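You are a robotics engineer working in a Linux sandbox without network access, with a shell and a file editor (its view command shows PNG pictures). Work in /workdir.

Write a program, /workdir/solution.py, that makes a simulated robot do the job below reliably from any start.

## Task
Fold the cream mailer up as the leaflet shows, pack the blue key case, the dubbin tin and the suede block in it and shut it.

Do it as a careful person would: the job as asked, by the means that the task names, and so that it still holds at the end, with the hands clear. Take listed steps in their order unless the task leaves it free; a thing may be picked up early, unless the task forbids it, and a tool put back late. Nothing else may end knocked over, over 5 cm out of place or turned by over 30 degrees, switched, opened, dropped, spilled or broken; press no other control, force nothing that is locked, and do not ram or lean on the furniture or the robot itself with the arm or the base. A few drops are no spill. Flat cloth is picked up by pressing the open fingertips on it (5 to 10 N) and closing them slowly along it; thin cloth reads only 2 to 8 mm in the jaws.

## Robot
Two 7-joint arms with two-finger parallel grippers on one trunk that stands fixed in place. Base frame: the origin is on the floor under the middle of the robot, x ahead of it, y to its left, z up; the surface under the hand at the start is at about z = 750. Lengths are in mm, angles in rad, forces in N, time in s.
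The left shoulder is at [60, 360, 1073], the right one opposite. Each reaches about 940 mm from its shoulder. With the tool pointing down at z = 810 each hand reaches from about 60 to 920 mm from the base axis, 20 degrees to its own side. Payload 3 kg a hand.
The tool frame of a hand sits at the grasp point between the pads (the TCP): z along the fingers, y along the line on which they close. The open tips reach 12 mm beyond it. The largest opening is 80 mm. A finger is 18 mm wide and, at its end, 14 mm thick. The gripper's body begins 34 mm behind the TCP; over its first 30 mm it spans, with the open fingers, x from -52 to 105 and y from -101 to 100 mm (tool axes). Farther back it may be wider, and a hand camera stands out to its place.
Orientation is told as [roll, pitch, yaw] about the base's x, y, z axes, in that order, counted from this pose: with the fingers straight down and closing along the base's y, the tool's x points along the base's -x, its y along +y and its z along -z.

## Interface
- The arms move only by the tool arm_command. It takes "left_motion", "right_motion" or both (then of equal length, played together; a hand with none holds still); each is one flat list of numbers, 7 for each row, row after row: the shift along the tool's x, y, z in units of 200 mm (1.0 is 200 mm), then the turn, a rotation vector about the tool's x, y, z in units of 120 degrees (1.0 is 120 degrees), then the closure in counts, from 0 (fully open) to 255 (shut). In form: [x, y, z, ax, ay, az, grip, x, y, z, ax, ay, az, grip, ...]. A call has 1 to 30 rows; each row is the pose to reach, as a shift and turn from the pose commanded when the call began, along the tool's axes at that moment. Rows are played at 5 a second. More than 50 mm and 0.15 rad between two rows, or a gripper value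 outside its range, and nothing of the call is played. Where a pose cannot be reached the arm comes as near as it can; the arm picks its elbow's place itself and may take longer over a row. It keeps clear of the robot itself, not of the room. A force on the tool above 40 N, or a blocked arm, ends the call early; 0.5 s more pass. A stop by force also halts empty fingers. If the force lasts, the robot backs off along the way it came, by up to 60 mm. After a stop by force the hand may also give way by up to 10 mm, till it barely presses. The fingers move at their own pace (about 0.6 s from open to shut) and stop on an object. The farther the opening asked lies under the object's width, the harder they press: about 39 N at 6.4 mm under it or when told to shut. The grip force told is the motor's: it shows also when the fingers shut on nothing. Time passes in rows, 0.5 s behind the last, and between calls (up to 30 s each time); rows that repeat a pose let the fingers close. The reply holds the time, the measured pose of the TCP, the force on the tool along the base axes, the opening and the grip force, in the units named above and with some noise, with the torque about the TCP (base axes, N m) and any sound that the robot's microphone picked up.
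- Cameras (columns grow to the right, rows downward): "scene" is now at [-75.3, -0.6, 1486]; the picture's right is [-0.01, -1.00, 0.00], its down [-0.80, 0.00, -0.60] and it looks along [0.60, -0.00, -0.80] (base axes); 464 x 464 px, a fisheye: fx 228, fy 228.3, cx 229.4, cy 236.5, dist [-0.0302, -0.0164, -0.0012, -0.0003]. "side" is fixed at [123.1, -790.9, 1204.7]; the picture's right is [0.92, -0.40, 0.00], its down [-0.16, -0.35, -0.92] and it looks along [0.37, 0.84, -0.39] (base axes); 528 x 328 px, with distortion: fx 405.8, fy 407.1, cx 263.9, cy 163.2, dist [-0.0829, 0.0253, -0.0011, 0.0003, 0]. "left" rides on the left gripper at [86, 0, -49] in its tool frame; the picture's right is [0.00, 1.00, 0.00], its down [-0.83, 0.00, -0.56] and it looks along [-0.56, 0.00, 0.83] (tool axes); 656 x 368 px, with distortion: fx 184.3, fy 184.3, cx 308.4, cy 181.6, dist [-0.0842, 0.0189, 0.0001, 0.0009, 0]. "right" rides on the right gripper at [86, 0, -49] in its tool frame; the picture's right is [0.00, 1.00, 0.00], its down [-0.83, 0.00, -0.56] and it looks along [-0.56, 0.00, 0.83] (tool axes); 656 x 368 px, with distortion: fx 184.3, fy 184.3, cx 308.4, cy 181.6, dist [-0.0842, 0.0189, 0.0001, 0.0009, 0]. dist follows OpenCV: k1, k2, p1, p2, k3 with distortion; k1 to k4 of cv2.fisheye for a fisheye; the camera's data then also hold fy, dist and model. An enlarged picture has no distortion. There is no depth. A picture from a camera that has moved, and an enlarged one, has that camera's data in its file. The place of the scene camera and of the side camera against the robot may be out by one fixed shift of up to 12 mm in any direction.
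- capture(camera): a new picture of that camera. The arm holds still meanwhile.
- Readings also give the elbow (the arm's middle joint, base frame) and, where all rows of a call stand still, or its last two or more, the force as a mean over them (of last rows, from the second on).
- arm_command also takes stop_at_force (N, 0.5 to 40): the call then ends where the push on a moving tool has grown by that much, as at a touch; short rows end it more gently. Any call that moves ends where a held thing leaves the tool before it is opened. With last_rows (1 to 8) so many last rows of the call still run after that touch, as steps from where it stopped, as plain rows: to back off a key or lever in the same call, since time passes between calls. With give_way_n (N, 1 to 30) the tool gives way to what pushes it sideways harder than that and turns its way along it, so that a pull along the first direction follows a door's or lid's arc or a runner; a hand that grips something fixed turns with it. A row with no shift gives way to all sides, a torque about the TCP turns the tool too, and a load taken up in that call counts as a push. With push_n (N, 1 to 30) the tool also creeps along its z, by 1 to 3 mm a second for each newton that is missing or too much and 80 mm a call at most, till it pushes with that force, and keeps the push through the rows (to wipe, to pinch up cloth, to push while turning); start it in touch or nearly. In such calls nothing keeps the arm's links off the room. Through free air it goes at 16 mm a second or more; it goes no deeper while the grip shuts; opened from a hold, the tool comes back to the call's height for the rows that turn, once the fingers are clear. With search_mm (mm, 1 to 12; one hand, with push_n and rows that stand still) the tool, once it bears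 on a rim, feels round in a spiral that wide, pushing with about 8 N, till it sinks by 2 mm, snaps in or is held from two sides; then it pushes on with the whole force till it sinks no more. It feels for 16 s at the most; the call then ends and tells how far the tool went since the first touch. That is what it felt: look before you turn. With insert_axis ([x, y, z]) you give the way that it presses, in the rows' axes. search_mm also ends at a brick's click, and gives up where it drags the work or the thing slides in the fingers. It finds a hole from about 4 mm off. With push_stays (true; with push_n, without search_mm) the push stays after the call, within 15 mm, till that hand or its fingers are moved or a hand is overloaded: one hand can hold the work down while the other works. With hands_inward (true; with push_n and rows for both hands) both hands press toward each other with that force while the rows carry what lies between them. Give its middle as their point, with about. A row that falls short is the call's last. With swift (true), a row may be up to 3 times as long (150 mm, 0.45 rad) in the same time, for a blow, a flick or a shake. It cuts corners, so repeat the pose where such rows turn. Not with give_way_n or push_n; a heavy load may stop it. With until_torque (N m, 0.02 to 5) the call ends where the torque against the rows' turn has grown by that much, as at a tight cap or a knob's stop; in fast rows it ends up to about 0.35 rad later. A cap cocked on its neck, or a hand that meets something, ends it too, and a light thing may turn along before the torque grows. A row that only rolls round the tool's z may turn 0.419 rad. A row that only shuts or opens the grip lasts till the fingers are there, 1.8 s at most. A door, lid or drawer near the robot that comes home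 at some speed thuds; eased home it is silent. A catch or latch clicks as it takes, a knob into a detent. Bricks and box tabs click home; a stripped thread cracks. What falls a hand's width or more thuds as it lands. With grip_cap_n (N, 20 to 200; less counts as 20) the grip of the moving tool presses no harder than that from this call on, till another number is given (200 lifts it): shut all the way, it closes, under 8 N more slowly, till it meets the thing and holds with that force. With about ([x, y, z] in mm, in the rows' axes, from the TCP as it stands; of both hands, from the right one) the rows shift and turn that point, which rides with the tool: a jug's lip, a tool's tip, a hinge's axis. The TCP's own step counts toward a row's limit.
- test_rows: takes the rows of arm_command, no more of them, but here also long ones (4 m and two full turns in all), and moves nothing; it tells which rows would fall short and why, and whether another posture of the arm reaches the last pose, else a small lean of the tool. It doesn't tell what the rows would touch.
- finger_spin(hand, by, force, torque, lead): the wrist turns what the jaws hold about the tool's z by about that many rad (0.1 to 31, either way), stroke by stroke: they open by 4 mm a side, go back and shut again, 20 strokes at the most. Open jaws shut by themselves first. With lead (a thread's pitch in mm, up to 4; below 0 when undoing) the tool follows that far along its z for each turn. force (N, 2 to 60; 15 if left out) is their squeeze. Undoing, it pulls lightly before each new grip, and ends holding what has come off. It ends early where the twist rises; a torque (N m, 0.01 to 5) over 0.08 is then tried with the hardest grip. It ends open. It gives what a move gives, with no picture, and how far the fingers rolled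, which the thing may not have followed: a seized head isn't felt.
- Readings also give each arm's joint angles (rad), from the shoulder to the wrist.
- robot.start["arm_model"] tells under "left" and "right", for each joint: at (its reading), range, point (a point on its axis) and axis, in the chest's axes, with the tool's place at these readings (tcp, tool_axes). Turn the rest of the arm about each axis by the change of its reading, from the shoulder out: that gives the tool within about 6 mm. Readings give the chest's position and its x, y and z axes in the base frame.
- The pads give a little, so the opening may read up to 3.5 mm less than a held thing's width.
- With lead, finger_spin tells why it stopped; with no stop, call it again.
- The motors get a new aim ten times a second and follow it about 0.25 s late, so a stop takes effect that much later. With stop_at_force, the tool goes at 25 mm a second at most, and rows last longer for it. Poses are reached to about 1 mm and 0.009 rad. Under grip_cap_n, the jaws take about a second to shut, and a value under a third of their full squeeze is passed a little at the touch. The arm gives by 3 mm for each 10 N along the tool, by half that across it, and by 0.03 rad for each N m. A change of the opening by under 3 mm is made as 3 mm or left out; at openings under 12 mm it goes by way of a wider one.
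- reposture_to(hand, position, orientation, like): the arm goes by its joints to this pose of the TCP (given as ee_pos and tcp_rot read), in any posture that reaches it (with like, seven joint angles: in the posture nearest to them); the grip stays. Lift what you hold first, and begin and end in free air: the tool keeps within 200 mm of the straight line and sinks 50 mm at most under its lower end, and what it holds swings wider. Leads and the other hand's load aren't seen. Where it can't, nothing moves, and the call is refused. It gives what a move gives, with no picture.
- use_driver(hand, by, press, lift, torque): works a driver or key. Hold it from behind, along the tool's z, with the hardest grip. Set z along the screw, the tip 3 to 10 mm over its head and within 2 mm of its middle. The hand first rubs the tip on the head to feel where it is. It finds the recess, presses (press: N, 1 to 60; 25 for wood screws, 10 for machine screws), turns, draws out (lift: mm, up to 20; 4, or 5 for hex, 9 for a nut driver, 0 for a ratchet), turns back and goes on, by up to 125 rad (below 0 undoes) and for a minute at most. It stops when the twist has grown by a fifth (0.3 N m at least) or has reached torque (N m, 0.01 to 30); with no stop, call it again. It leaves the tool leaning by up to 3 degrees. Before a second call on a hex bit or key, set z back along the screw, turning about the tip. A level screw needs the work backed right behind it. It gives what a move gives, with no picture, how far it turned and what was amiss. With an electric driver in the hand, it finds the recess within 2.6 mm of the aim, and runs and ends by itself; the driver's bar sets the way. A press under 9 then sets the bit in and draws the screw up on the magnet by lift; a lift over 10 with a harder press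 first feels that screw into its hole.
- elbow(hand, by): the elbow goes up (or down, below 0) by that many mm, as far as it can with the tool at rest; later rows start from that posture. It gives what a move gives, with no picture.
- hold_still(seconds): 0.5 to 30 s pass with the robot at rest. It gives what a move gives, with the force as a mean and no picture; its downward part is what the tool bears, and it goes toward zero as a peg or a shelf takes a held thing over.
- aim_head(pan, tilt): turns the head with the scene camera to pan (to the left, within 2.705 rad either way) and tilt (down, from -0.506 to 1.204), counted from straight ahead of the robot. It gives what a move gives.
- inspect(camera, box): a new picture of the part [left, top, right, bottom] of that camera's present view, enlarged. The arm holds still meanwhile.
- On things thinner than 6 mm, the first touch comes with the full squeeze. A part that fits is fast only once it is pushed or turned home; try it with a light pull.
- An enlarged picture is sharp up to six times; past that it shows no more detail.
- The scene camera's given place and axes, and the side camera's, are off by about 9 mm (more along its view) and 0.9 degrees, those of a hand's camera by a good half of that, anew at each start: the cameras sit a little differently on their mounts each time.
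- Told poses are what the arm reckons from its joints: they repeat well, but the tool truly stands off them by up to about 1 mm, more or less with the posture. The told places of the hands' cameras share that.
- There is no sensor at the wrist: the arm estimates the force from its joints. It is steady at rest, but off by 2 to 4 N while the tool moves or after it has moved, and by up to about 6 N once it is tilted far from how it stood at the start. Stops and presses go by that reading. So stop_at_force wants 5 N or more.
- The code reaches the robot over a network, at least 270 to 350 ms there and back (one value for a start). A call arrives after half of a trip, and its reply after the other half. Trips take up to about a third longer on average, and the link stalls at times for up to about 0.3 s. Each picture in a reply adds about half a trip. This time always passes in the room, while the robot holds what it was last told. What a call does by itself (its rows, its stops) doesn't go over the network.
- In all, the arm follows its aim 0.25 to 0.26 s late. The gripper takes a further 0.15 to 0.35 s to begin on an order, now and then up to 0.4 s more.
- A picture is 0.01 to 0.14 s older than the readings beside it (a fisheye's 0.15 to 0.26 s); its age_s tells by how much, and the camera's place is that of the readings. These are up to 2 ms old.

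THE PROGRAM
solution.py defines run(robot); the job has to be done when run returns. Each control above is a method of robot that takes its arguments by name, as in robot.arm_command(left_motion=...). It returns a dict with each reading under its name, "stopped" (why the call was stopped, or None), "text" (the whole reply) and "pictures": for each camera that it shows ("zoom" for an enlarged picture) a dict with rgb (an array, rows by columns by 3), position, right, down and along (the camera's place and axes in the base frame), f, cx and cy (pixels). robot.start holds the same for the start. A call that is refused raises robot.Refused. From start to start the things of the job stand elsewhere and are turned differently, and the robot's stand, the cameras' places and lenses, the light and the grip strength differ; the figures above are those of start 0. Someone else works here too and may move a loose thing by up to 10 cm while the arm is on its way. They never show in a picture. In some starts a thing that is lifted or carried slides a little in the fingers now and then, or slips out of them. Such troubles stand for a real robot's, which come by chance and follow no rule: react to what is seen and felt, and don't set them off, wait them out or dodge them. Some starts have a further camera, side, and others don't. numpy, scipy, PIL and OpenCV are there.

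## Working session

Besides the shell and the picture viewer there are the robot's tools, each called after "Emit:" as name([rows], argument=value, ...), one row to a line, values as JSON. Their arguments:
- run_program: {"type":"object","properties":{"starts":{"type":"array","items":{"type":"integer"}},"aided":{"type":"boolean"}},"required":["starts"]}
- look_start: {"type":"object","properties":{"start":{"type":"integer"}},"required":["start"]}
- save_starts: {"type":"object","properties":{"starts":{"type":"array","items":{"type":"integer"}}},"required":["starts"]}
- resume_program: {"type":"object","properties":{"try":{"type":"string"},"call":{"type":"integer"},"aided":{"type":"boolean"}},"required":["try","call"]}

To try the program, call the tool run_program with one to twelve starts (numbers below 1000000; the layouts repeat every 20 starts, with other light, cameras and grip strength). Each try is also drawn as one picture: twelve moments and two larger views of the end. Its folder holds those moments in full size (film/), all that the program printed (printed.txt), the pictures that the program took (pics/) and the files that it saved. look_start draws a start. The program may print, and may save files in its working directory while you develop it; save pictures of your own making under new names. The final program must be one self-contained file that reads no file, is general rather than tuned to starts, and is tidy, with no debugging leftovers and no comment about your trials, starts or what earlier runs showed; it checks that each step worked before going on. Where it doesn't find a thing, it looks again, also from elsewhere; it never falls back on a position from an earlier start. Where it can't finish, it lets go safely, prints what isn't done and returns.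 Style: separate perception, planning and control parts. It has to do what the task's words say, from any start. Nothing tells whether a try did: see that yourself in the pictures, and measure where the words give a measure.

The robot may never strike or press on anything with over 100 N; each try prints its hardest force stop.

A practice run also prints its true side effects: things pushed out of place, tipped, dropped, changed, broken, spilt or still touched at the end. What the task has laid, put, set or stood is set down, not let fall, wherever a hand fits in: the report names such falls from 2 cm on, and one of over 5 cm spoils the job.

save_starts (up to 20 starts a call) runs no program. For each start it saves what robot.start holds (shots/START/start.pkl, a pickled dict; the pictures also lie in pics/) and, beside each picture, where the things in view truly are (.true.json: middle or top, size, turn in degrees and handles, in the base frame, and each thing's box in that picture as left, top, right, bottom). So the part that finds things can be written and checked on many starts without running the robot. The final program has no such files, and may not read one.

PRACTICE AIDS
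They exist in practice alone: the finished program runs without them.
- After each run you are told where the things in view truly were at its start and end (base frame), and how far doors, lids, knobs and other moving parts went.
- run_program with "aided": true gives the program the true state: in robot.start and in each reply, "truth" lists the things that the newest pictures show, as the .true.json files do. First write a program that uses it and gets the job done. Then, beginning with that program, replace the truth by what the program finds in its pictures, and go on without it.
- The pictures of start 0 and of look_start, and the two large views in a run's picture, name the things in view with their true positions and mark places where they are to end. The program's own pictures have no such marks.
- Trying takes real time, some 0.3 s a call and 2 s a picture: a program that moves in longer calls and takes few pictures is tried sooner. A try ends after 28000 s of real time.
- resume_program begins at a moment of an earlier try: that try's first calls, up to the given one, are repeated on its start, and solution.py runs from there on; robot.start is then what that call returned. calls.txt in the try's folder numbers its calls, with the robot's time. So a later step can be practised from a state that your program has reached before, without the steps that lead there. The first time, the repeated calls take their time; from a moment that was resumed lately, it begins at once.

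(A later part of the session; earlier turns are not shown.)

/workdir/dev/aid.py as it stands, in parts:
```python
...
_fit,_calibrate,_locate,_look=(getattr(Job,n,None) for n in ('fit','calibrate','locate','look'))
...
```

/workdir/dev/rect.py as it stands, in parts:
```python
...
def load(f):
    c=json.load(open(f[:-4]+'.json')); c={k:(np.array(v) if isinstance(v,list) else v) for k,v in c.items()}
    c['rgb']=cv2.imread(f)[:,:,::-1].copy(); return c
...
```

```bash
cd /workdir; cat dev/aid.py; cat build.py; cat dev/calls.py; cat dev/mock.py; cat /tmp/ed.py; ls runs | tail -30
```

```text
# ---------------------------------------------------------------- development aid
import pickle, sys, time, base64, traceback
TRUE_NAMES={'back wall':'back','front wall':'front','lid':'lid','tuck flap':'tuck'}
SHORT={'back':'B','front':'F','lid':'L','tuck':'T'}
for _s in HANDS:
    for _a,_b,_c in (('inner wall','inner','I'),('outer wall','outer','O'),('wall top','top','T'),('lid wing','wing','W'),('back ear','back ear','b'),('front ear','front ear','f')):
        TRUE_NAMES[f'{_s} {_a}']=f'{_s} {_b}'; SHORT[f'{_s} {_b}']=_s[0]+_c
LOG=open('log.txt','w'); CALLS=open('calls.pkl','wb')
def log(*a): print(*a,file=LOG,flush=True)
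def fm(a,d=0): return '('+' '.join('%.*f'%(d,x) for x in a)+')'
class Spy:
    def __init__(s,robot):
        s.r=robot; s.start=robot.start; s.Refused=robot.Refused; s.n=CALL0; s.true={}; s.fresh={}; s.job=None; s.t=0; s.note(robot.start)
    def note(s,r):
        s.t=r.get('time_s',s.t)
        s.fresh={}
        for t in r.get('truth',[]) or []:
            n=t['name'].replace('cream mailer','').strip(); s.fresh[TRUE_NAMES.get(n,n)]=t
        s.true.update(s.fresh)
    def __getattr__(s,name):
        def call(**kw):
            if name in('arm_command','reposture_to'): before=(dict(s.job.arms.told),{h:np.array(s.job.arms.posture(h)) for h in HANDS})
            r=getattr(s.r,name)(**kw); s.n+=1; s.note(r)
            if name in('arm_command','reposture_to'): pickle.dump((s.n,name,kw,{h:tuple(a) for h,a in before[0].items()},before[1],{k:v for k,v in r.items() if k not in('pictures','truth')}),CALLS); CALLS.flush()
            if name=='reposture_to': log('#%d %.0fs reposture'%(s.n,s.t),kw['hand'],fm(np.degrees(before[1][kw['hand']])),fm(np.degrees(kw['like'])),fm(np.degrees(r[kw['hand']+'_joint angles'])),r['stopped'] or '')
            if name=='arm_command':
                f=sys._getframe(1); tags=[]
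                while f:
                    if f.f_code.co_name not in ('play','travel','call','set_out','prepare','pinch','<lambda>','until','run','_run','press') and f.f_globals is globals(): tags.append('%s:%d'%(f.f_code.co_name,f.f_lineno))
                    f=f.f_back
                m=s.job.mailer or Frame(0,0,0); o=''
                for h in HANDS:
                    if h+'_motion' in kw or abs(r[h+'_contact_force'][2])>8:
                        R=Rotation.from_euler('xyz',r[h+'_tcp_rot']).as_matrix()@tool(180)
                        o+=' %s%s%s w%.1f'%(h[0].upper(),fm(m.to_local(np.array(r[h+'_ee_pos'])+12*R[:,2]),1),fm(np.array(r[h+'_contact_force'])@m.axes),r[h+'_grip_width'])
                        q=np.array(r[h+'_joint angles']); g=s.job.arms.models[h].ranges; mg=np.degrees(np.minimum(q-g[0],g[1]-q))
                        if mg.min()<10: o+=' j%d:%d'%(mg.argmin()+1,mg.min())
                tm=s.fresh.get('')
                if tm: o+=' | %s y%.0f t%s'%(fm(m.to_local(tm['centre'])),wrap(tm['yaw']-m.yaw),tm['tilt'])
                o+=' '+' '.join('%s=%d'%(SHORT[n],s.fresh[n]['now']) for n in SHORT if n in s.fresh and abs(s.fresh[n]['now'])>.9)
                ex=[l[:150] for l in r['text'].split('\n') if any(k in l for k in ('heard','sound','leant','out of reach'))]
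                log('#%d %.0fs %s%s'%(s.n,s.t,tags[0] if tags else '',o),*ex,('!! '+r['stopped'][:90]) if r['stopped'] else '')
            return r
        return call
    def mailer(s,old):
        m=s.true['']; PV={'back':(0,56.5),'front':(0,-56.5),'left outer':(-93.2,0),'right outer':(93.2,0)}
        ok=[n for n in PV if n in s.true and s.stamp(n)]
        A=np.array([(0,0)]+[PV[n] for n in ok],float); B=np.array([m['centre'][:2]]+[s.true[n]['pivot'][:2] for n in ok],float); a=A-A.mean(0); b=B-B.mean(0); y=m['yaw']
        if len(A)>3: y+=np.clip(wrap(np.degrees(np.arctan2((a[:,0]*b[:,1]-a[:,1]*b[:,0]).sum(),(a*b).sum()))-y),-.5,.5)*.6
        o=B.mean(0)-turn(Z,y)[:2,:2]@A.mean(0)
        return Mailer(o[0],o[1],y,{n:(float(s.true[n]['now']) if n in s.true else old.folds[n]) for n in PANELS})
    def stamp(s,n): return n in s.now
def dump(tag,**k):
    pickle.dump(k,open('%03d_%s.pkl'%(SPY.n,tag),'wb'))
def pack_views(views):
    return [(v.camera,{k:(cv2.imencode('.png',x)[1] if k=='rgb' else x) for k,x in v.picture.items()},[tuple(h) for h in v.hands]) for v in views]
_view=Eyes.view
def view(self,camera,picture):
    SPY.now=getattr(SPY,'now',set())|set(SPY.fresh); return _view(self,camera,picture)
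Eyes.view=view
def plain(m): return (m.x,m.y,m.yaw,dict(m.folds))
def show_fit(tag,est,true):
    log('   %s at %s'%(tag,fm((est.x,est.y,est.yaw),1)),*(['err',fm((*true.to_local(est.origin)[:2],wrap(est.yaw-true.yaw)),1)] if true else []),' '.join('%s=%d'%(SHORT[n],est.folds[n])+('[%+d]'%(est.folds[n]-true.folds[n]) if true and n in SPY.now and abs(est.folds[n]-true.folds[n])>2.5 else '') for n in SHORT if abs(est.folds[n])>1.5 or true and abs(true.folds[n])>2.5))
_fit,_calibrate,_locate,_look=(getattr(Job,n,None) for n in ('fit','calibrate','locate','look'))
def look(self,*a,**k):
    SPY.now=set(); _look(self,*a,**k)
def fit(self,guess,views,loose):
    true=SPY.mailer(guess) if '' in SPY.true else None
    t=time.process_time(); est=true if CHEAT else _fit(self,guess,views,loose)
    if SAVE: dump('look',guess=plain(guess),loose=loose,views=pack_views(views),true=true and plain(true),fresh=SPY.now,raw=SPY.true,mounts=self.eyes.mounts,est=plain(est))
    show_fit('look %.1fs'%(time.process_time()-t),est,None if CHEAT else true); return est
def calibrate(self,views):
    true=SPY.mailer(self.mailer) if '' in SPY.true else None
    if SAVE: dump('calib',guess=plain(self.mailer),views=pack_views(views),true=true and plain(true),raw=SPY.true,overview=pack_views([self.eyes.wholes['scene'][0]]))
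    if CHEAT: self.mailer=true
    else: _calibrate(self,views)
    show_fit('calib',self.mailer,None if CHEAT else true)
def locate(self,name,camera='scene'):
    if not CHEAT:
        f=_locate(self,name,camera); t=SPY.true.get(name)
        log('   %s by %s at %s'%(name,camera,fm((f.x,f.y,f.yaw))),*(['err',fm((f.x-t['centre'][0],f.y-t['centre'][1],(f.yaw-t['yaw']+90)%180-90),1),'z',t['centre'][2]-750,'tilt',t['tilt']] if t else [])); return f
    t=SPY.true[name]; c=np.array(t['centre'],float)
    v=self.eyes.closeup(camera,c+[(x,y,0) for x in (-130,130) for y in (-130,130)])
    t=SPY.true[name]
    if SAVE: dump('thing',name=name,views=pack_views([v]),raw=SPY.true,mailer=plain(self.mailer))
    log('   %s at %s z%d tilt %s'%(name,fm((*t['centre'][:2],t['yaw'])),t['centre'][2]-750,t['tilt']),'' if name in SPY.fresh else 'STALE')
    return Frame(*t['centre'][:2],t['yaw'])
Job.look,Job.fit,Job.calibrate,Job.locate=look,fit,calibrate,locate
def state(job):
    return dict(mailer=plain(job.mailer),bench=(job.bench.front,job.bench.right,job.bench.left,job.bench.foot),things={n:(t.x,t.y,t.yaw) for n,t in job.things.items()},
        told={h:tuple(a) for h,a in job.arms.told.items()},mounts=job.eyes.mounts,true=SPY.true,reading={k:v for k,v in job.arms.reading.items() if k not in('pictures','truth')},
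        wholes={c:({k:(x.shape if k=='rgb' else x) for k,x in v.picture.items()},a and tuple(a)) for c,(v,a) in job.eyes.wholes.items()})
def run(robot):
    global SPY
    SPY=Spy(robot); SPY.now=set()
    if STATE:
        st=pickle.loads(base64.b64decode(STATE)); pics={c:{**p,'rgb':np.zeros(p['rgb'],np.uint8)} for c,(p,a) in st['wholes'].items()}
        SPY.start={**st['reading'],'pictures':pics}
    job=SPY.job=Job(SPY)
    if STATE:
        job.mailer=Mailer(*st['mailer']); job.bench=Bench(*st['bench']); job.near,job.far=work_places(job.bench); job.arms.leaflet=job.bench.leaflet_points(); job.things={n:Frame(*t) for n,t in st['things'].items()}
        job.arms.told={h:Aim(*a) for h,a in st['told'].items()}; job.eyes.mounts=st['mounts']; SPY.true={**st['true'],**SPY.true}
        job.eyes.wholes={c:(View(c,pics[c]),a and Aim(*a)) for c,(p,a) in st['wholes'].items()}
    t0=time.time()
    for i,(name,step) in list(enumerate(job.steps()))[FIRST:LAST]:
        log('== STEP %d %s (call %d)'%(i,name,SPY.n))
        if i: pickle.dump((SPY.n,state(job)),open('state%d.pkl'%i,'wb'))
        try: step()
        except (Failed,Blocked,robot.Refused) as e:
            log('FAILED',repr(e)); print('FAILED step',i,str(e)[:100],'call',SPY.n); job.let_go(); return
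        except Exception:
            log(traceback.format_exc()); print(traceback.format_exc()[-600:]); return
        if i==0: log('   bench',fm((job.bench.front,job.bench.right,job.bench.left,*job.bench.foot.ravel())),'near',fm((job.near.x,job.near.y)),'far %.0f'%job.far.x)
    pickle.dump((SPY.n,state(job)),open('state%d.pkl'%(i+1),'wb'))
    print('OK %.0f s, real %.0f s'%(SPY.t,time.time()-t0))
# usage: build.py final | dev [cheat] [nosave] [from=RUN:STEP] [last=N] [extra=file]
import sys,glob,pickle,base64
a=sys.argv[1:]; o=dict(x.split('=') for x in a if '=' in x)
s=''.join(open(f).read() for f in sorted(glob.glob('/workdir/src/*.py')))
if a[0]=='dev':
    call,st,first=0,'',0
    if 'from' in o:
        r,first=o['from'].split(':'); d=glob.glob('/workdir/runs/%s'%(r if '_' in r else r+'_*'))[0]
        call,st=pickle.load(open(glob.glob(d+'/**/state%s.pkl'%first,recursive=True)[0],'rb')); st=base64.b64encode(pickle.dumps(st)).decode(); print('resume',d.split('/')[-1],'call',call)
    s+='\nCHEAT,SAVE,CALL0,FIRST,LAST,STATE=%r,%r,%d,%d,%s,%r\n'%('cheat' in a,'nosave' not in a,call,int(first),o.get('last'),st)+open('/workdir/dev/aid.py').read()
    if 'extra' in o: s+=open(o['extra']).read()
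compile(s,'solution.py','exec'); open('/workdir/solution.py','w').write(s); print(len(s.split('\n')),'lines')
import pickle,glob,sys,re
exec(''.join(open(f).read() for f in ('/workdir/src/a_geometry.py','/workdir/src/c_planning.py')))
np.set_printoptions(precision=0,suppress=True,linewidth=200)
ST=pickle.load(open('/workdir/shots/17/start.pkl','rb')); A={h:Arm(ST['arm_model'][h],ST['chest position']) for h in HANDS}
def calls(d):
    f=open(d+'/calls.pkl','rb')
    while True:
        try: yield pickle.load(f)
        except EOFError: return
def aims(kw,told,h):
    p,R,_=told[h]; return [Aim(p+R@r[:3]*200,R@Rotation.from_rotvec(r[3:6]*120,degrees=True).as_matrix(),80*(1-r[6]/255)) for r in np.reshape(kw[h+'_motion'],(-1,7))]
import cv2
def skel(h,q):
    a=A[h]; R=np.eye(3); t=np.zeros(3); P=[]
    for i in range(7):
        p=R@a.points[i]+t; R=R@cv2.Rodrigues(a.axes[i]*(q[i]-a.zero[i]))[0]; t=p-R@a.points[i]; P.append(p)
    T=R@a.tool_axes; tcp=R@a.tcp+t
    return np.array(P),tcp,T
def pts(h,q):
    P,tcp,T=skel(h,q); u=np.linspace(0,1,9)[:,None]
    return dict(up=P[0]+u*(P[2]-P[0]),elb=P[3][None],fore=P[3]+u*(P[4]-P[3]),wr=P[4]+u*(tcp+T@(0,0,-207)-P[4]),fl=tcp+(np.array([0,0,-207])+u*(0,0,100))@T.T,palm=tcp+(np.array([0,-70,-67])+u*(0,140,0))@T.T,cam=tcp+np.array([[80,0,-60]])@T.T)
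# dry run: kinematics only, every guess comes true; checks clearance to the leaflet
import pickle,json,glob,sys
exec(''.join(open(f).read() for f in sorted(glob.glob('/workdir/src/*.py'))))
class R:
    class Refused(Exception): pass
    def __init__(s,n):
        s.start=pickle.load(open(f'/workdir/shots/{n}/start.pkl','rb')); s.r=dict(s.start); s.r.update(stopped=None,text=''); s.rows=0; s.calls=0; s.q={h:np.array(s.start[h+'_joint angles']) for h in HANDS}; s.M={h:Arm(s.start['arm_model'][h],s.start['chest position']) for h in HANDS}; s.low={}; s.resets=0; s.worst=(999,''); s.trace=[]; s.pics=0
        s.th={t['name']:t for fn in glob.glob(f'/workdir/shots/{n}/pics/*.true.json') for t in json.load(open(fn))['things']}
    def arm_command(s,**k):
        s.calls+=1; f=sys._getframe(1)
        while f.f_code.co_name in('ac','play','travel','press','set_out','prepare','stand_by','pinch'): f=f.f_back
        tag='%s:%d'%(f.f_code.co_name,f.f_lineno)
        for h in HANDS:
            if h+'_motion' in k:
                m=np.array(k[h+'_motion']).reshape(-1,7); assert 1<=len(m)<=30
                A=Rotation.from_euler('xyz',s.r[h+'_tcp_rot']).as_matrix()@tool(180); p=np.array(s.r[h+'_ee_pos']); last=(p,A)
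                for row in m:
                    q=p+A@row[:3]*200; B=A@Rotation.from_rotvec(row[3:6]*120,degrees=True).as_matrix()
                    assert np.linalg.norm(q-last[0])<50 and Rotation.from_matrix(last[1].T@B).magnitude()<.15
                    last=(q,B); a=Aim(q,B,80*(1-row[6]/255)); s.trace.append((h,tag,a,s.job.mailer))
                    qq,e=s.M[h].toward(s.q[h][None],a); s.q[h]=qq[0]; s.r[h+'_joint angles']=qq[0]; m_=np.degrees(np.minimum(qq[0]-s.M[h].ranges[0],s.M[h].ranges[1]-qq[0]))
                    if m_.min()-5*e[0]<10: s.low[h[0]+' '+tag]=min(s.low.get(h[0]+' '+tag,(99,0)),(round(m_.min()-5*e[0]),int(m_.argmin())+1))
                    if s.job.bench and q[0]>s.job.bench.foot[:,0].min()-250: s.worst=min(s.worst,(round(clearance(a,s.job.arms.leaflet if s.leaf is None else s.leaf)),tag))
                s.r[h+'_ee_pos']=q; s.r[h+'_tcp_rot']=Rotation.from_matrix(B@tool(180)).as_euler('xyz'); s.r[h+'_grip_width']=max(a.width,s.w if 'pick_up' in tag else 3)
        s.rows+=len(m); return s.r
    def reposture_to(s,hand,like,**k): s.resets+=1; s.q[hand]=s.r[hand+'_joint angles']=np.array(like); return s.r
    def aim_head(s,**k): return s.r
    def capture(s,camera): return s.start
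    def inspect(s,camera,box): s.pics+=1; return {'pictures':{'zoom':s.start['pictures'][camera]}}
_ffb=find_flat_blank
def find_flat_blank(v):
    t=CUR.th['cream mailer']; return Mailer(*t['centre'][:2],t['yaw']),1
class J(Job):
    def grasp_for(s,name,to_pack):
        g=Job.grasp_for(s,name,to_pack); s.arms.robot.w=g.span; return g
    def park(s,name,swept):
        Job.park(s,name,swept); h=s.hand_for(s.things[name]); s.things[name].yaw=azimuth_of(s.arms.told[h.name])+(90 if s.arms.told[h.name].width==80 else 0)
    def fit(s,guess,views,loose): return guess
    def calibrate(s,views):
        t=s.arms.robot.th['cream mailer']; s.mailer=Mailer(*t['centre'][:2],t['yaw'])
    def locate(s,name,camera='scene'):
        t=s.arms.robot.th[name]; return s.things.get(name) or Frame(*t['centre'][:2],t['yaw'])
def dry(n):
    global CUR
    r=CUR=R(n); j=r.job=J(r); t=r.th.get('leaflet')
    if t: u=turn(Z,t['yaw'])[:2,0]; b=np.array([-u[1],u[0]]); c=np.array(t['centre'][:2])-68*b; r.leaf=Bench(0,0,0,np.array([c+210*u,c-210*u])).leaflet_points()
    else: r.leaf=None
    for name,step in j.steps():
        step()
        if name.startswith('clear'): parked={k[:4]:(round(v.x),round(v.y)) for k,v in j.things.items()}
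    print(n,'calls',r.calls,'pics',r.pics,'time %.0f'%(r.rows/5+r.calls*.9+r.pics*.8),'resets',r.resets,'leaflet',r.worst,'near %.0f far %.0f y %.0f'%(j.near.x,j.far.x,j.far.y),'; '.join('%s %d/j%d'%(t,*v) for t,v in r.low.items()))
    return r
if __name__=='__main__':
    for n in map(int,sys.argv[1:]):
        r=dry(n); pickle.dump([(h,t,a and tuple(a)) for h,t,a,m in r.trace],open(f'/tmp/trace{n}.pkl','wb'))
def sub(f,a,b,n=1):
    s=open(f).read(); assert s.count(a)>=1,(f,a)
    if n==1: assert s.count(a)==1,(f,a,s.count(a))
    open(f,'w').write(s.replace(a,b))
def cut(f,a,b,new):
    s=open(f).read(); i=s.index(a); j=s.index(b,i) if b else len(s); open(f,'w').write(s[:i]+new+s[j:])
G,V,P,C=('/workdir/src/'+n for n in('a_geometry.py','b_perception.py','c_planning.py','d_control.py'))
030_start17
031_start17
032_start17
033_start17
034_start17
035_start17
036_start17
037_start17
038_start17
039_start17
040_start17
041_start17
042_start17
043_start17
044_start0
044_start1
044_start14
044_start17
045_start20
045_start22
045_start23
045_start24
045_start26
045_start29
045_start30
045_start31
045_start34
045_start37
045_start38
045_start39
```

```bash
cd /workdir; tail -60 runs/045_start29/log.txt | cut -c1-230
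```

```text
#293 677s pick_up:1341 R(273.3 183.4 104.0)(0 -0 1) w72.1 | (-0 0 1) y-0 t0 B=89 L=-1 T=22 rI=90 rO=89 rT=88 rb=89 rf=89 
   dubbin tin at (674 -179 -90) z8 tilt 0 
#295 680s pick_up:1348 R(271.7 184.8 64.0)(1 1 0) w72.1 | (-0 0 1) y-0 t0 B=89 L=-1 T=22 rI=90 rO=89 rT=88 rb=89 rf=89 
#296 681s pick_up:1349 R(272.9 184.0 27.0)(-0 -2 1) w72.1 | (-0 0 1) y-0 t0 B=89 L=-1 T=22 lT=85 rI=90 rO=89 rT=88 rb=89 rf=89 
#297 684s pick_up:1350 R(272.4 184.3 5.3)(-0 -2 4) w46.6 | (-0 0 1) y-0 t0 B=89 L=-1 T=22 lT=85 rI=90 rO=89 rT=88 rb=89 rf=89 
#298 689s put_in:1632 R(42.0 -0.4 23.6)(-1 -1 -0) w46.6 | (-0 0 2) y-0 t0 B=89 F=90 L=-1 lI=93 lT=85 rI=90 rO=89 rT=88 rb=89 rf=89 
#299 694s put_in:1635 R(260.3 -30.8 136.0)(-1 -1 0) w79.6 | (1 0 1) y-0 t0 B=89 F=90 L=-1 T=22 rI=90 rO=89 rT=88 rb=89 rf=89 
#300 698s stand_by:1137 R(392.2 -9.0 389.4)(0 -1 0) w79.6 | (1 0 1) y-0 t0 B=89 F=90 L=-1 T=22 lI=93 lO=89 lT=85 lb=89 lf=89 
   look 0.1s at (493.7 95.5 -90.8) B=89 F=90 T=22 lI=93 lO=89 lT=85 lb=89 lf=89 rI=90 rO=89 rT=88 rb=89 rf=89
   dubbin tin at (493 52 -89) z11 tilt 0 
#307 707s put_in:1627 R(258.6 -28.9 135.5)(-1 -2 1) w79.6 | (0 0 1) y-0 t0 B=89 F=90 L=-1 T=22 rI=90 rO=89 rT=88 rb=89 rf=89 
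#308 709s pick_up:1341 R(293.7 94.2 103.6)(-2 -2 0) w53.7 | (0 0 1) y-0 t0 B=89 F=90 L=-1 T=22 rI=90 rO=89 rT=88 rb=89 rf=89 
   suede block at (583 -199 0) z8 tilt 0 
#310 711s pick_up:1348 R(293.2 93.1 65.2)(1 -1 -0) w53.7 | (0 0 1) y-0 t0 B=89 F=90 L=-1 T=22 rI=90 rO=89 rT=88 rb=89 rf=89 
#311 712s pick_up:1349 R(292.8 93.2 26.2)(-2 -1 -0) w53.7 | (0 0 1) y-0 t0 B=89 F=90 L=-1 T=22 rI=90 rO=89 rT=88 rb=89 rf=89 
#312 716s pick_up:1350 R(292.5 93.5 4.4)(-0 -1 -0) w27.5 | (0 0 1) y-0 t0 B=89 F=90 L=-1 T=22 rI=90 rO=89 rT=88 rb=89 rf=89 
#313 720s put_in:1632 R(-0.3 -0.6 23.2)(-1 -1 1) w27.5 | (0 0 2) y-0 t0 B=89 F=90 lI=93 lO=89 lT=85 lf=89 rI=90 rO=89 rT=88 rb=89 rf=89 
#314 725s put_in:1635 R(260.1 -30.4 134.8)(-2 -2 -1) w79.9 | (0 0 1) y-0 t0 B=89 F=90 L=-1 T=21 rI=90 rO=89 rT=88 rb=89 rf=89 
#315 729s stand_by:1137 R(392.7 -9.4 387.6)(1 -3 0) w79.9 | (0 0 1) y-0 t0 B=89 F=90 L=-1 T=21 lI=93 lO=89 lT=85 lb=89 lf=89 
   look 0.0s at (493.7 95.5 -90.8) B=89 F=90 T=21 lI=93 lO=89 lT=85 lb=89 lf=89 rI=90 rO=89 rT=88 rb=89 rf=89
   suede block at (494 95 -1) z11 tilt 0 
== STEP 8 turn the wings in (call 321)
#322 738s hold_front:1531 R(103.1 -55.0 122.3)(1 -2 0) w54.1 | (0 0 1) y-0 t0 B=89 F=90 L=-1 T=21 lT=85 rI=90 rO=89 rT=88 rb=89 rf=89 
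#323 742s hold_front:1532 R(60.0 -56.1 38.4)(-0 -1 1) w3.1 | (1 0 2) y-0 t0 B=89 F=90 L=-1 lI=93 lf=89 rI=90 rO=89 rT=88 rb=89 rf=89 
#324 746s clamp_wing:1649 L(-219.2 -29.9 169.5)(1 0 1) w0.0 | (1 1 2) y-0 t0 B=89 F=90 L=-1 lf=89 rI=90 rO=89 rT=88 rb=89 rf=89 
#325 750s clamp_wing:1650 L(-123.0 91.6 123.6)(-0 -1 -0) w0.0 | (0 1 2) y-0 t0 B=89 F=90 lO=89 lT=85 lb=89 rI=90 rO=89 rT=88 rb=89 rf=89 
#326 755s clamp_wing:1651 L(-57.0 59.0 124.7)(-6 1 -0) w6.1 | (4 3 2) y-2 t0 F=90 T=21 lT=85 lW=172 lb=89 rI=91 rO=89 rT=88 rb=89 rf=89 
#327 761s turn_wing:1657 L(-57.0 59.1 124.8)(-6 1 -0) w6.1 | (4 3 2) y-2 t0 F=90 T=21 lT=85 lW=172 lb=89 rI=91 rO=89 rT=88 rb=89 rf=89 
#328 766s turn_wing:1658 L(-220.1 -29.6 169.9)(2 2 1) w42.2 | (1 0 2) y-0 t0 B=90 F=90 lI=93 lf=89 rI=91 rO=89 rT=88 rb=89 rf=89 
#329 770s stand_by:1137 L(-200.4 -16.9 388.8)(1 1 1) w79.9 | (1 1 2) y-0 t0 B=90 F=90 lI=93 lf=89 rI=91 rO=89 rT=88 rb=89 rf=89 
#330 773s leave_front:1535 R(109.7 -55.4 125.1)(-1 -2 1) w56.1 | (1 0 1) y-0 t0 B=90 F=90 T=21 lW=102 rI=91 rO=89 rT=88 rb=89 rf=89 
#331 776s stand_by:1137 R(391.9 -7.5 389.1)(-0 -1 -1) w79.9 | (1 0 1) y-0 t0 B=90 F=90 T=21 lI=93 lO=89 lT=85 lW=102 lb=89 lf=89 
   look 0.1s at (494.2 94.5 -90.7) B=90 F=90 T=21 lI=93 lO=89 lT=85 lW=102 lb=89 lf=89 rI=91 rO=89 rT=88 rb=89 rf=89
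== STEP 9 shut the lid (call 335)
#336 781s reposture left (38 -30 -30 134 0 69 -80) (22 -26 -17 134 8 70 -86) (22 -26 -17 134 8 70 -87) 
#337 784s hold_front:1531 L(-103.1 -57.5 122.6)(1 1 0) w54.1 | (0 -0 1) y-0 t0 B=90 F=90 T=21 lI=93 lO=89 lT=85 lW=102 lb=89 lf=89 rT=88 
#338 787s hold_front:1532 L(-60.5 -56.3 38.1)(2 1 3) w3.1 | (-2 -0 2) y-0 t0 B=90 F=89 lI=92 lO=89 lT=86 lW=126 lb=89 lf=89 rI=91 rf=89 
#339 792s clamp_wing:1649 R(220.0 -29.7 169.7)(0 -2 1) w0.0 | (-2 -0 1) y-0 t0 B=90 F=89 lI=92 lO=89 lT=86 lW=126 lb=89 lf=89 rf=89 
#340 796s clamp_wing:1650 R(122.9 91.9 122.9)(2 -0 0) w0.0 | (-2 -0 2) y-0 t0 B=90 F=89 lI=92 lO=89 lT=86 lW=126 lb=89 lf=89 rT=88 rb=89 
#341 801s clamp_wing:1651 R(57.6 59.9 124.8)(7 0 3) w5.8 | (-5 3 2) y2 t0 F=89 T=21 lI=92 lO=89 lT=86 lb=89 lf=89 rT=87 rW=172 rb=89 
#342 804s leave_front:1535 L(-110.0 -56.6 123.9)(3 0 -0) w55.4 | (-10 5 2) y-0 t0 T=21 lO=89 lT=86 lW=102 lf=89 rI=91 rO=89 rT=87 rW=170 rb=89 
#343 806s stand_by:1137 L(-202.0 -18.6 389.2)(1 1 0) w79.9 | (-10 5 2) y-1 t0 B=90 F=89 T=21 lW=102 rI=91 rO=89 rT=87 rW=170 rb=89 rf=89 
   look 0.0s at (499.4 104.3 -91.7) B=90 F=89 T=21 lI=92 lO=89 lT=86 lW=102 lb=89 lf=89 rI=91 rO=89 rT=87 rW=170 rb=89 rf=89
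#347 813s reposture left (22 -27 -18 134 8 70 -86) (-64 -44 50 130 46 90 -119) (-59 -40 47 130 42 87 -116) 
#348 816s shut:1676 L(-199.9 18.8 269.5)(2 -0 2) w0.0 | (-1 -0 2) y-0 t0 B=90 F=89 T=21 lW=102 rI=91 rO=89 rT=87 rW=170 rb=89 rf=89 
#349 821s shut:1677 L(-30.4 76.1 208.4)(3 0 3) w0.0 | (-1 -0 2) y-0 t0 B=90 F=89 T=21 lW=102 rI=91 rO=89 rT=87 rW=170 rb=89 rf=89 
#350 825s shut:1678 L(-29.9 53.0 160.9)(1 -5 28) w28.9 | (1 -2 3) y2 t2 B=90 L=2 T=115 lT=86 lW=102 rI=91 rO=89 rT=87 rW=169 rb=89 rf=89 
#351 827s shut:1679 L(-29.9 49.2 161.3)(2 0 7) w28.6 | (1 -2 2) y2 t0 B=89 T=111 lT=86 lW=102 rI=91 rO=89 rT=87 rW=171 rb=89 rf=89 
#352 832s shut:1680 R(219.9 -29.4 170.8)(1 1 1) w41.8 | (0 -4 2) y1 t0 B=89 T=111 lI=92 lO=89 lT=86 lW=102 lb=89 lf=89 rT=87 rW=102 
#353 836s stand_by:1137 R(401.7 -6.3 388.7)(0 -2 2) w79.9 | (0 -4 2) y1 t0 B=89 T=111 lI=92 lO=89 lT=86 lW=102 lb=89 lf=89 rT=87 rW=102 
#354 840s shut:1682 L(-29.8 -37.1 84.8)(1 1 2) w27.2 | (0 7 1) y1 t0 B=91 F=89 L=69 T=103 lI=93 lO=89 lT=86 lW=101 lb=89 lf=89 rW=102 
#355 842s shut:1683 L(-29.4 -28.3 54.6)(-0 -10 28) w79.9 | (-0 17 1) y-0 t0 B=88 F=89 L=83 T=94 lI=93 lO=89 lT=86 lW=103 lb=89 lf=89 rW=102 
#356 844s shut:1684 L(-30.3 -25.9 164.3)(1 0 -1) w79.9 | (-0 17 1) y-0 t0 F=89 L=82 T=95 lI=93 lO=89 lT=86 lW=103 lb=89 lf=89 rT=87 rW=102 
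#357 847s stand_by:1137 L(-192.9 -25.0 388.2)(3 1 1) w79.9 | (-0 17 1) y-0 t0 B=89 F=89 L=82 T=95 lI=93 lO=89 lT=86 lW=103 lb=89 lf=89 rT=87 
   look 0.1s at (516.3 103.7 -92.2) B=89 F=89 L=82 T=95 lI=93 lO=89 lT=86 lW=103 lb=89 lf=89 rI=91 rO=89 rT=87 rW=102 rb=89 rf=89
FAILED Failed('the lid stands open')
#362 852s back_off:1197 L(-192.8 -43.5 394.5)(2 0 -0) w79.9 | (-0 -0 1) y0 t0 B=89 F=89 L=82 T=95 lI=93 lO=89 lT=86 lW=103 lb=89 lf=89 rT=87 
#363 854s back_off:1197 L(-210.5 -44.4 532.6)(2 1 -1) w79.9 | (-0 -0 1) y0 t0  
#364 855s back_off:1197 R(401.9 -19.3 394.8)(-1 -1 -0) w79.9 | (-0 -0 1) y0 t0  
#365 857s back_off:1197 R(419.6 -17.9 532.6)(-1 -1 -0) w79.9 | (-0 -0 1) y0 t0  
```

```bash
cd /workdir; tail -42 runs/043_start17/log.txt | cut -c1-230; ls runs/045_start29
```

```text
011_calib.pkl
014_thing.pkl
016_thing.pkl
018_thing.pkl
020_thing.pkl
026_thing.pkl
029_thing.pkl
035_thing.pkl
038_thing.pkl
044_thing.pkl
049_look.pkl
057_look.pkl
065_look.pkl
071_look.pkl
076_look.pkl
083_look.pkl
089_look.pkl
096_look.pkl
101_look.pkl
116_look.pkl
121_look.pkl
129_look.pkl
137_look.pkl
149_look.pkl
155_look.pkl
161_look.pkl
166_look.pkl
177_look.pkl
186_look.pkl
200_look.pkl
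208_look.pkl
214_look.pkl
230_look.pkl
254_look.pkl
276_look.pkl
279_thing.pkl
289_look.pkl
291_thing.pkl
294_thing.pkl
304_look.pkl
306_thing.pkl
309_thing.pkl
319_look.pkl
321_thing.pkl
335_look.pkl
346_look.pkl
361_look.pkl
calls.pkl
calls.txt
film
film.png
log.txt
pics
printed.txt
solution.py
state1.pkl
state2.pkl
state3.pkl
state4.pkl
state5.pkl
state6.pkl
state7.pkl
state8.pkl
state9.pkltail: cannot open 'runs/043_start17/log.txt' for reading: No such file or directory
```

```bash
cd /workdir; ls runs/043_start17 runs/042_start17; tail -30 runs/043_start17/printed.txt | cut -c1-250; ls runs/045_start29/film; grep -n "shut" runs/044_start*/log.txt | cut -c1-220 | head -40
```

```text
runs/042_start17:
calls.txt
film
film.png
pics
printed.txt
solution.py

runs/043_start17:
calls.txt
film
film.png
pics
printed.txt
solution.py
377 : (-1 -1 1) y-90 t0 F=90 L=-1 T=20 lI=91 lO=89 rO=89 lT=88 rT=85 lf=89 | L[-150.3 -50.2 139.9](-0 -1 1) R[220.2 41.5 150.6](-2 3 -2)
frame [475.4  -1.6 750. ] -90.21
383 holdF w 3.0: (-1 -0 2) y-90 t0 B=89 F=90 L=-1 lI=91 rI=93 lO=89 lT=88 rT=85 lf=89 | L[-60.5 -57.1 37.5](-0 0 -2)
383 : (-1 -0 2) y-90 t0 B=89 F=90 L=-1 lI=91 rI=93 lO=89 rO=89 lT=88 rT=85 lf=89 | L[-60.5 -57.1 37.5](-0 0 -2) R[221.1 42.5 150.4](-3 4 -2)
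385 flap0: (-2 -1 2) y-90 t0 B=89 F=90 L=-1 lI=91 rI=93 lO=89 rO=89 lT=88 rT=85 lf=89 | R[122.3 91.3 124.1](-1 4 -2)
387 flap88: (-2 -0 2) y-90 t0 B=90 F=90 L=1 T=20 lI=91 rI=93 lO=89 rO=89 lT=88 rT=85 rW=85 lf=89 | R[85.3 52.0 124.8](-0 2 -2)
391 flap175 w 6.2 f 2.8: (-3 2 2) y-89 t1 B=90 F=89 T=20 lI=91 rI=93 lO=89 rO=89 lT=88 rT=85 rW=172 lf=89 | R[56.3 58.6 124.7](0 2 -0)
391 : (-3 2 2) y-89 t1 B=89 F=89 T=20 lI=91 rI=93 lO=89 rO=89 lT=88 rT=85 rW=172 lf=89 | L[-60.7 -56.8 37.8](-3 -0 0) R[56.3 58.6 124.7](0 2 -0)
  !! left err 124.9 stopped in row 7 (right hand): the held thing left the tool; []
402 : (-9 7 2) y-93 t0 B=89 F=89 T=20 rI=93 rO=89 lT=88 rT=85 rW=172 rf=89 | L[-219.1 40.0 149.9](-1 1 -1) R[55.0 58.5 124.1](-3 3 -4)
404 flap0: (-9 7 2) y-93 t0 B=89 T=20 lI=91 rI=93 lO=89 rO=89 lT=88 rT=85 rW=172 | L[-122.7 90.8 123.8](-2 1 -2)
406 flap88: (-5 3 2) y-90 t0 B=89 T=20 lI=91 rI=93 lO=89 rO=89 lT=88 rT=85 lW=99 rW=172 | L[-86.1 51.9 125.1](-5 1 -2)
410 flap175 w 6.8 f 16.8: (-5 4 2) y-90 t0 B=90 T=20 lI=91 rI=93 lO=89 rO=89 lT=88 rT=85 lW=172 rW=172 | L[-55.8 58.3 124.9](-5 1 -0)
412 unwing: (-9 7 2) y-92 t0 B=90 T=20 lI=91 rI=93 lO=89 rO=89 lT=88 rT=85 lW=92 rW=172 | L[-144.9 43.3 124.3](-1 0 -1)
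412 : (-9 7 2) y-92 t0 B=90 T=20 lI=91 rI=93 lO=89 rO=89 lT=88 rT=85 lW=92 rW=172 | L[-144.9 43.3 124.3](-1 0 -1) R[55.0 58.3 124.2](-2 1 -2)
421 flap0: (-10 8 2) y-93 t0 B=90 F=89 T=20 lI=91 rI=93 rO=89 lT=88 rT=85 lW=92 rW=172 | L[-30.0 77.2 201.0](-0 -1 0)
423 flap88: (-8 4 3) y-91 t2 B=90 F=89 L=1 T=92 lI=91 rI=93 rO=89 lT=88 rT=85 lW=92 rW=172 | L[-29.9 53.1 164.0](-2 0 7)
425 flap135 w 27.0 f 4.4: (-8 7 2) y-92 t0 B=90 T=127 lI=91 rI=93 lO=89 rO=89 lT=88 rT=85 lW=92 rW=172 | L[-29.7 52.2 150.8](-3 -1 2)
427 : (-9 5 2) y-91 t0 B=90 T=111 lI=91 rI=93 rO=89 lT=88 rT=85 lW=92 rW=172 rb=89 | L[-29.7 49.6 158.6](-2 2 0) R[54.9 57.9 124.0](-3 2 -2)
430 unwing: (-10 3 2) y-93 t0 B=90 T=110 lI=91 rI=93 rO=89 lT=88 rT=85 lW=92 rW=103 rb=89 | R[144.9 43.6 124.9](-3 3 -1)
430 : (-10 3 2) y-93 t0 B=90 T=110 lI=91 rI=93 lO=89 rO=89 lT=88 rT=85 lW=92 rW=103 | L[-29.6 49.2 159.0](-2 -0 2) R[144.9 43.6 124.9](-3 3 -1)
432 L30: (-8 2 1) y-92 t0 B=91 F=89 L=26 T=110 lI=91 rI=93 rO=89 lT=88 rT=85 lW=92 rW=103 | L[-30.2 2.2 142.6](0 -1 3)
434 L60: (-8 4 1) y-91 t0 F=89 L=57 T=108 lI=91 lO=89 rO=89 lT=88 rT=85 lW=92 rW=103 lf=89 | L[-29.8 -30.0 103.7](-1 -3 1)
435 L72: (-9 7 1) y-90 t0 F=89 L=70 T=103 lI=91 lO=89 rO=89 lT=88 rT=85 lW=92 rW=103 lf=89 | L[-30.1 -36.6 83.7](-1 -2 1)
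435 : (-9 7 1) y-90 t0 F=89 L=70 T=103 lI=91 lO=89 rO=89 lT=88 rT=85 lW=92 rW=103 lf=89 | L[-30.1 -36.6 83.7](-1 -2 1) R[144.8 44.0 124.8](-4 4 -1)
438 L92: (-8 29 1) y-94 t0 F=89 L=91 T=88 lI=91 lO=89 rO=89 lT=88 rT=85 lW=92 rW=103 lf=89 | L[-30.1 -25.9 44.3](-1 -3 1)
440 : (-8 29 1) y-94 t0 F=89 L=91 T=88 lI=91 rI=93 lO=89 rO=89 lT=88 rT=85 lW=92 rW=103 lf=89 | L[-29.9 -26.3 143.9](-1 -1 -1) R[144.9 43.9 124.7](-3 2 -1)
440 : (-8 29 1) y-94 t0 F=89 L=91 T=88 lI=91 rI=93 lO=89 rO=89 lT=88 rT=85 lW=92 rW=103 lf=89 | L[-29.9 -26.3 143.9](-1 -1 -1) R[144.9 43.9 124.7](-3 2 -1)
00_0s.png
01_34s.png
02_64s.png
03_105s.png
04_136s.png
05_207s.png
06_262s.png
07_372s.png
08_463s.png
09_638s.png
10_750s.png
11_857s.png
runs/044_start17/log.txt:246:== STEP 8 shut the lid (call 327)
runs/044_start17/log.txt:251:#332 697s shut:1488 L(-110.5 -56.8 124.2)(-1 -0 -1) w49.7 | (-5 4 2) y-1 t0 B=90 T=20 lT=89 lf=89 rI=88 rO=89 rT=90 rW=172 rb=89 
runs/044_start17/log.txt:255:#336 713s shut:1490 L(-187.3 41.9 124.0)(-2 0 0) w42.1 | (-1 7 2) y-4 t0 B=89 T=20 lT=89 lW=14 rI=88 rO=89 rT=90 rW=172 rb=89 rf=89 
runs/044_start17/log.txt:256:#337 720s shut:1492 L(-49.4 75.8 265.5)(0 0 -0) w0.0 | (-1 7 2) y-4 t0 B=89 F=90 T=20 lW=14 rI=88 rO=89 rT=90 rW=172 rb=89 rf=89 
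runs/044_start17/log.txt:257:#338 722s shut:1492 L(-32.6 79.5 201.5)(-1 0 -0) w0.0 | (-1 7 2) y-4 t0 B=89 F=90 T=20 lW=14 rI=88 rO=89 rT=90 rW=172 rb=89 rf=89 
runs/044_start17/log.txt:258:#339 725s shut:1493 L(-31.8 53.5 152.4)(-3 -2 7) w25.9 | (2 2 2) y-1 t1 B=89 T=129 lT=89 lW=14 rI=88 rO=89 rT=90 rW=172 rb=89 rf=89 
runs/044_start17/log.txt:259:#340 727s shut:1494 L(-31.9 50.4 158.7)(-1 0 3) w27.0 | (1 4 1) y-1 t0 B=89 T=112 lT=89 lW=14 rI=88 rO=89 rT=90 rW=172 rb=89 rf=89 
runs/044_start17/log.txt:260:#341 730s shut:1495 R(186.5 41.9 124.8)(-4 3 -1) w41.6 | (0 2 2) y-2 t0 B=89 T=111 lT=89 lW=14 lb=89 rI=88 rO=89 rT=90 rW=103 rb=89 
runs/044_start17/log.txt:261:#342 733s shut:1497 L(-31.3 -35.7 83.4)(-3 -4 1) w27.0 | (1 5 1) y0 t0 B=91 F=90 L=70 T=108 lI=84 lO=89 lT=94 lW=-12 lb=89 lf=89 rW=103 
runs/044_start17/log.txt:262:#343 735s shut:1498 L(-30.0 -25.8 47.0)(-0 -3 4) w79.7 | (2 28 1) y-2 t0 B=91 F=89 L=88 T=90 lI=84 lO=89 lT=94 lW=-25 lb=89 lf=89 rW=103 
runs/044_start17/log.txt:263:#344 737s shut:1499 L(-32.2 -25.7 162.8)(-1 -1 -1) w79.4 | (2 28 2) y-2 t0 F=89 L=73 T=101 lT=94 lW=-15 rI=89 rO=89 rT=90 rW=103 rb=89 rf=89 
runs/044_start17/log.txt:264:#345 741s shut:1500 R(220.1 -30.6 150.7)(-1 3 -0) w79.4 | (2 28 2) y-2 t0 F=89 L=73 T=101 lI=84 lO=89 lT=94 lW=-15 lb=89 lf=89 rT=90 rW=103 
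```

View /workdir/runs/045_start29/film.png

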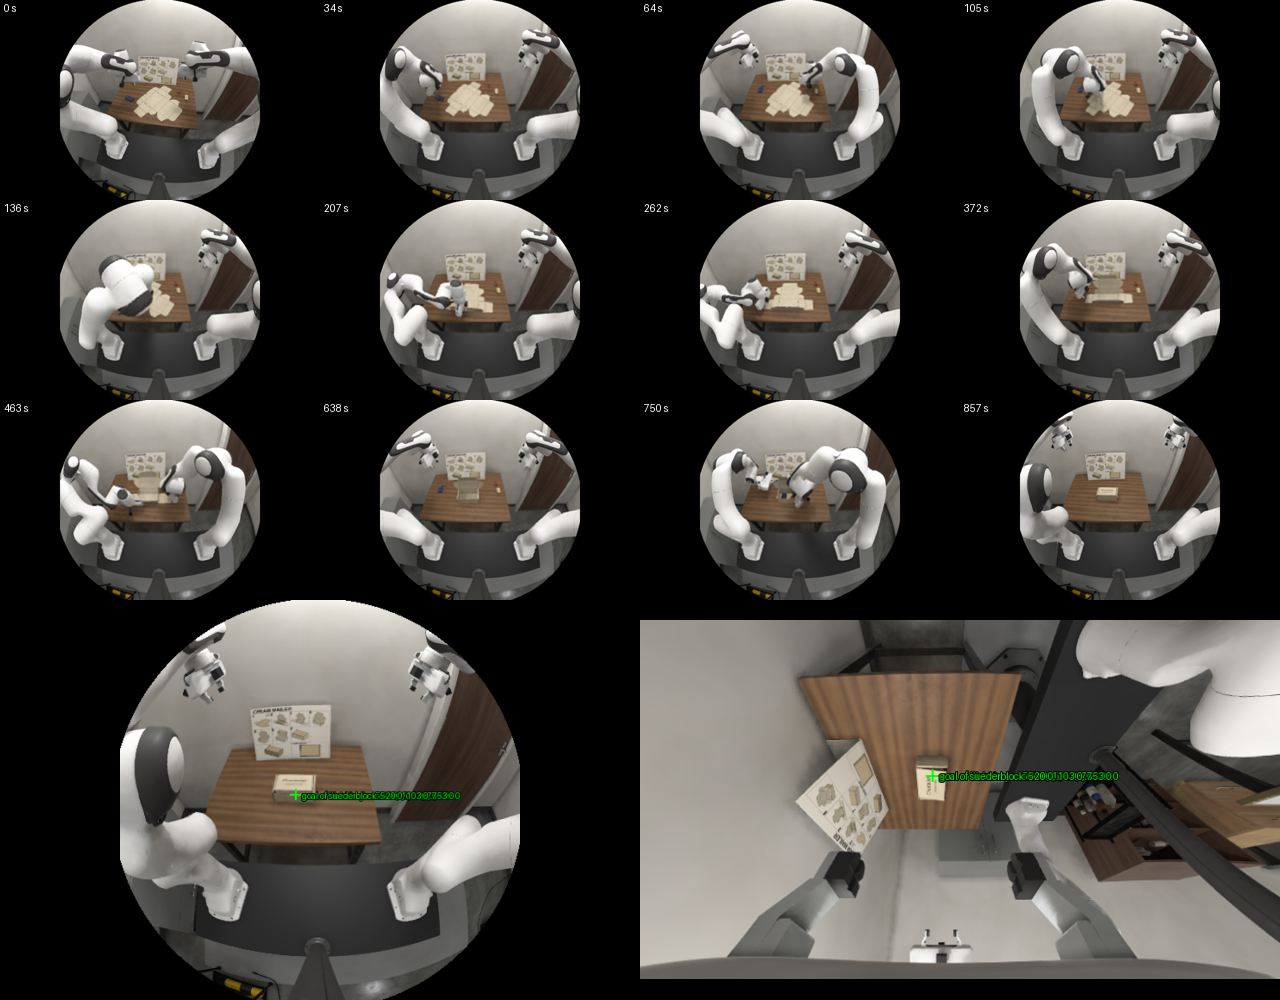

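```bash
cd /workdir; python3 - <<'E'
import pickle,cv2,numpy as np
d=pickle.load(open('runs/045_start29/346_look.pkl','rb'))
for k,t in d['raw'].items():
    if k in('blue key case','dubbin tin','suede block',''): print(k,t)
d=pickle.load(open('runs/045_start29/361_look.pkl','rb'))
for k,t in d['raw'].items():
    if k in('blue key case','dubbin tin','suede block','','left wing','lid','tuck'): print(k,t)
ims=[]
for n in (335,361):
    d=pickle.load(open(f'runs/045_start29/{n}_look.pkl','rb'))
    ims.append(np.hstack([cv2.resize(cv2.imdecode(p['rgb'],1),None,fx=373/cv2.imdecode(p['rgb'],1).shape[0],fy=373/cv2.imdecode(p['rgb'],1).shape[0])[:373] for c,p,h in d['views']]))
w=min(i.shape[1] for i in ims)
cv2.imwrite('/tmp/a.png',np.vstack([i[:,:w,::-1] for i in ims]))
E
```

```text
 {'name': 'cream mailer', 'centre': [499.0, 104.0, 752.0], 'size': [186.0, 113.0, 3.0], 'yaw': -92.0, 'tilt': 0, 'foot_top_z': [750.0, 753.0]}
blue key case {'name': 'blue key case', 'centre': [500.0, 148.0, 762.0], 'size': [95.0, 50.0, 17.0], 'yaw': -179.0, 'tilt': 0, 'foot_top_z': [753.0, 770.0]}
dubbin tin {'name': 'dubbin tin', 'centre': [499.0, 64.0, 762.0], 'size': [48.0, 48.0, 17.0], 'yaw': -89.0, 'tilt': 0, 'foot_top_z': [753.0, 770.0]}
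suede block {'name': 'suede block', 'centre': [499.0, 106.0, 762.0], 'size': [62.0, 30.0, 17.0], 'yaw': -1.0, 'tilt': 0, 'foot_top_z': [753.0, 770.0]}
 {'name': 'cream mailer', 'centre': [516.0, 104.0, 751.0], 'size': [186.0, 113.0, 3.0], 'yaw': -92.0, 'tilt': 0, 'foot_top_z': [750.0, 753.0]}
blue key case {'name': 'blue key case', 'centre': [517.0, 148.0, 761.0], 'size': [95.0, 50.0, 17.0], 'yaw': -180.0, 'tilt': 0, 'foot_top_z': [753.0, 770.0]}
dubbin tin {'name': 'dubbin tin', 'centre': [514.0, 63.0, 761.0], 'size': [48.0, 48.0, 17.0], 'yaw': -90.0, 'tilt': 0, 'foot_top_z': [753.0, 770.0]}
suede block {'name': 'suede block', 'centre': [516.0, 106.0, 761.0], 'size': [62.0, 30.0, 17.0], 'yaw': -2.0, 'tilt': 0, 'foot_top_z': [753.0, 770.0]}
left wing {'name': 'cream mailer left lid wing', 'centre': [518.0, 180.0, 799.0], 'handles': [[504.0, 176.0, 780.0]], 'moves': 'turns', 'axis': [-0.99, 0.04, 0.15], 'pivot': [524.0, 185.0, 820.0], 'now': 103.7, 'shut_open': [90.0, 0.0]}
tuck {'name': 'cream mailer tuck flap', 'centre': [464.0, 105.0, 801.0], 'handles': [[463.0, 106.0, 782.0]], 'moves': 'turns', 'axis': [-0.04, -1.0, 0.0], 'pivot': [465.0, 105.0, 829.0], 'now': 95.7, 'shut_open': [90.0, 0.0]}
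lid {'name': 'cream mailer lid', 'centre': [519.0, 103.0, 821.0], 'moves': 'turns', 'axis': [-0.04, -1.0, 0.0], 'pivot': [574.0, 101.0, 812.0], 'now': 82.4, 'shut_open': [90.0, 0.0]}
```

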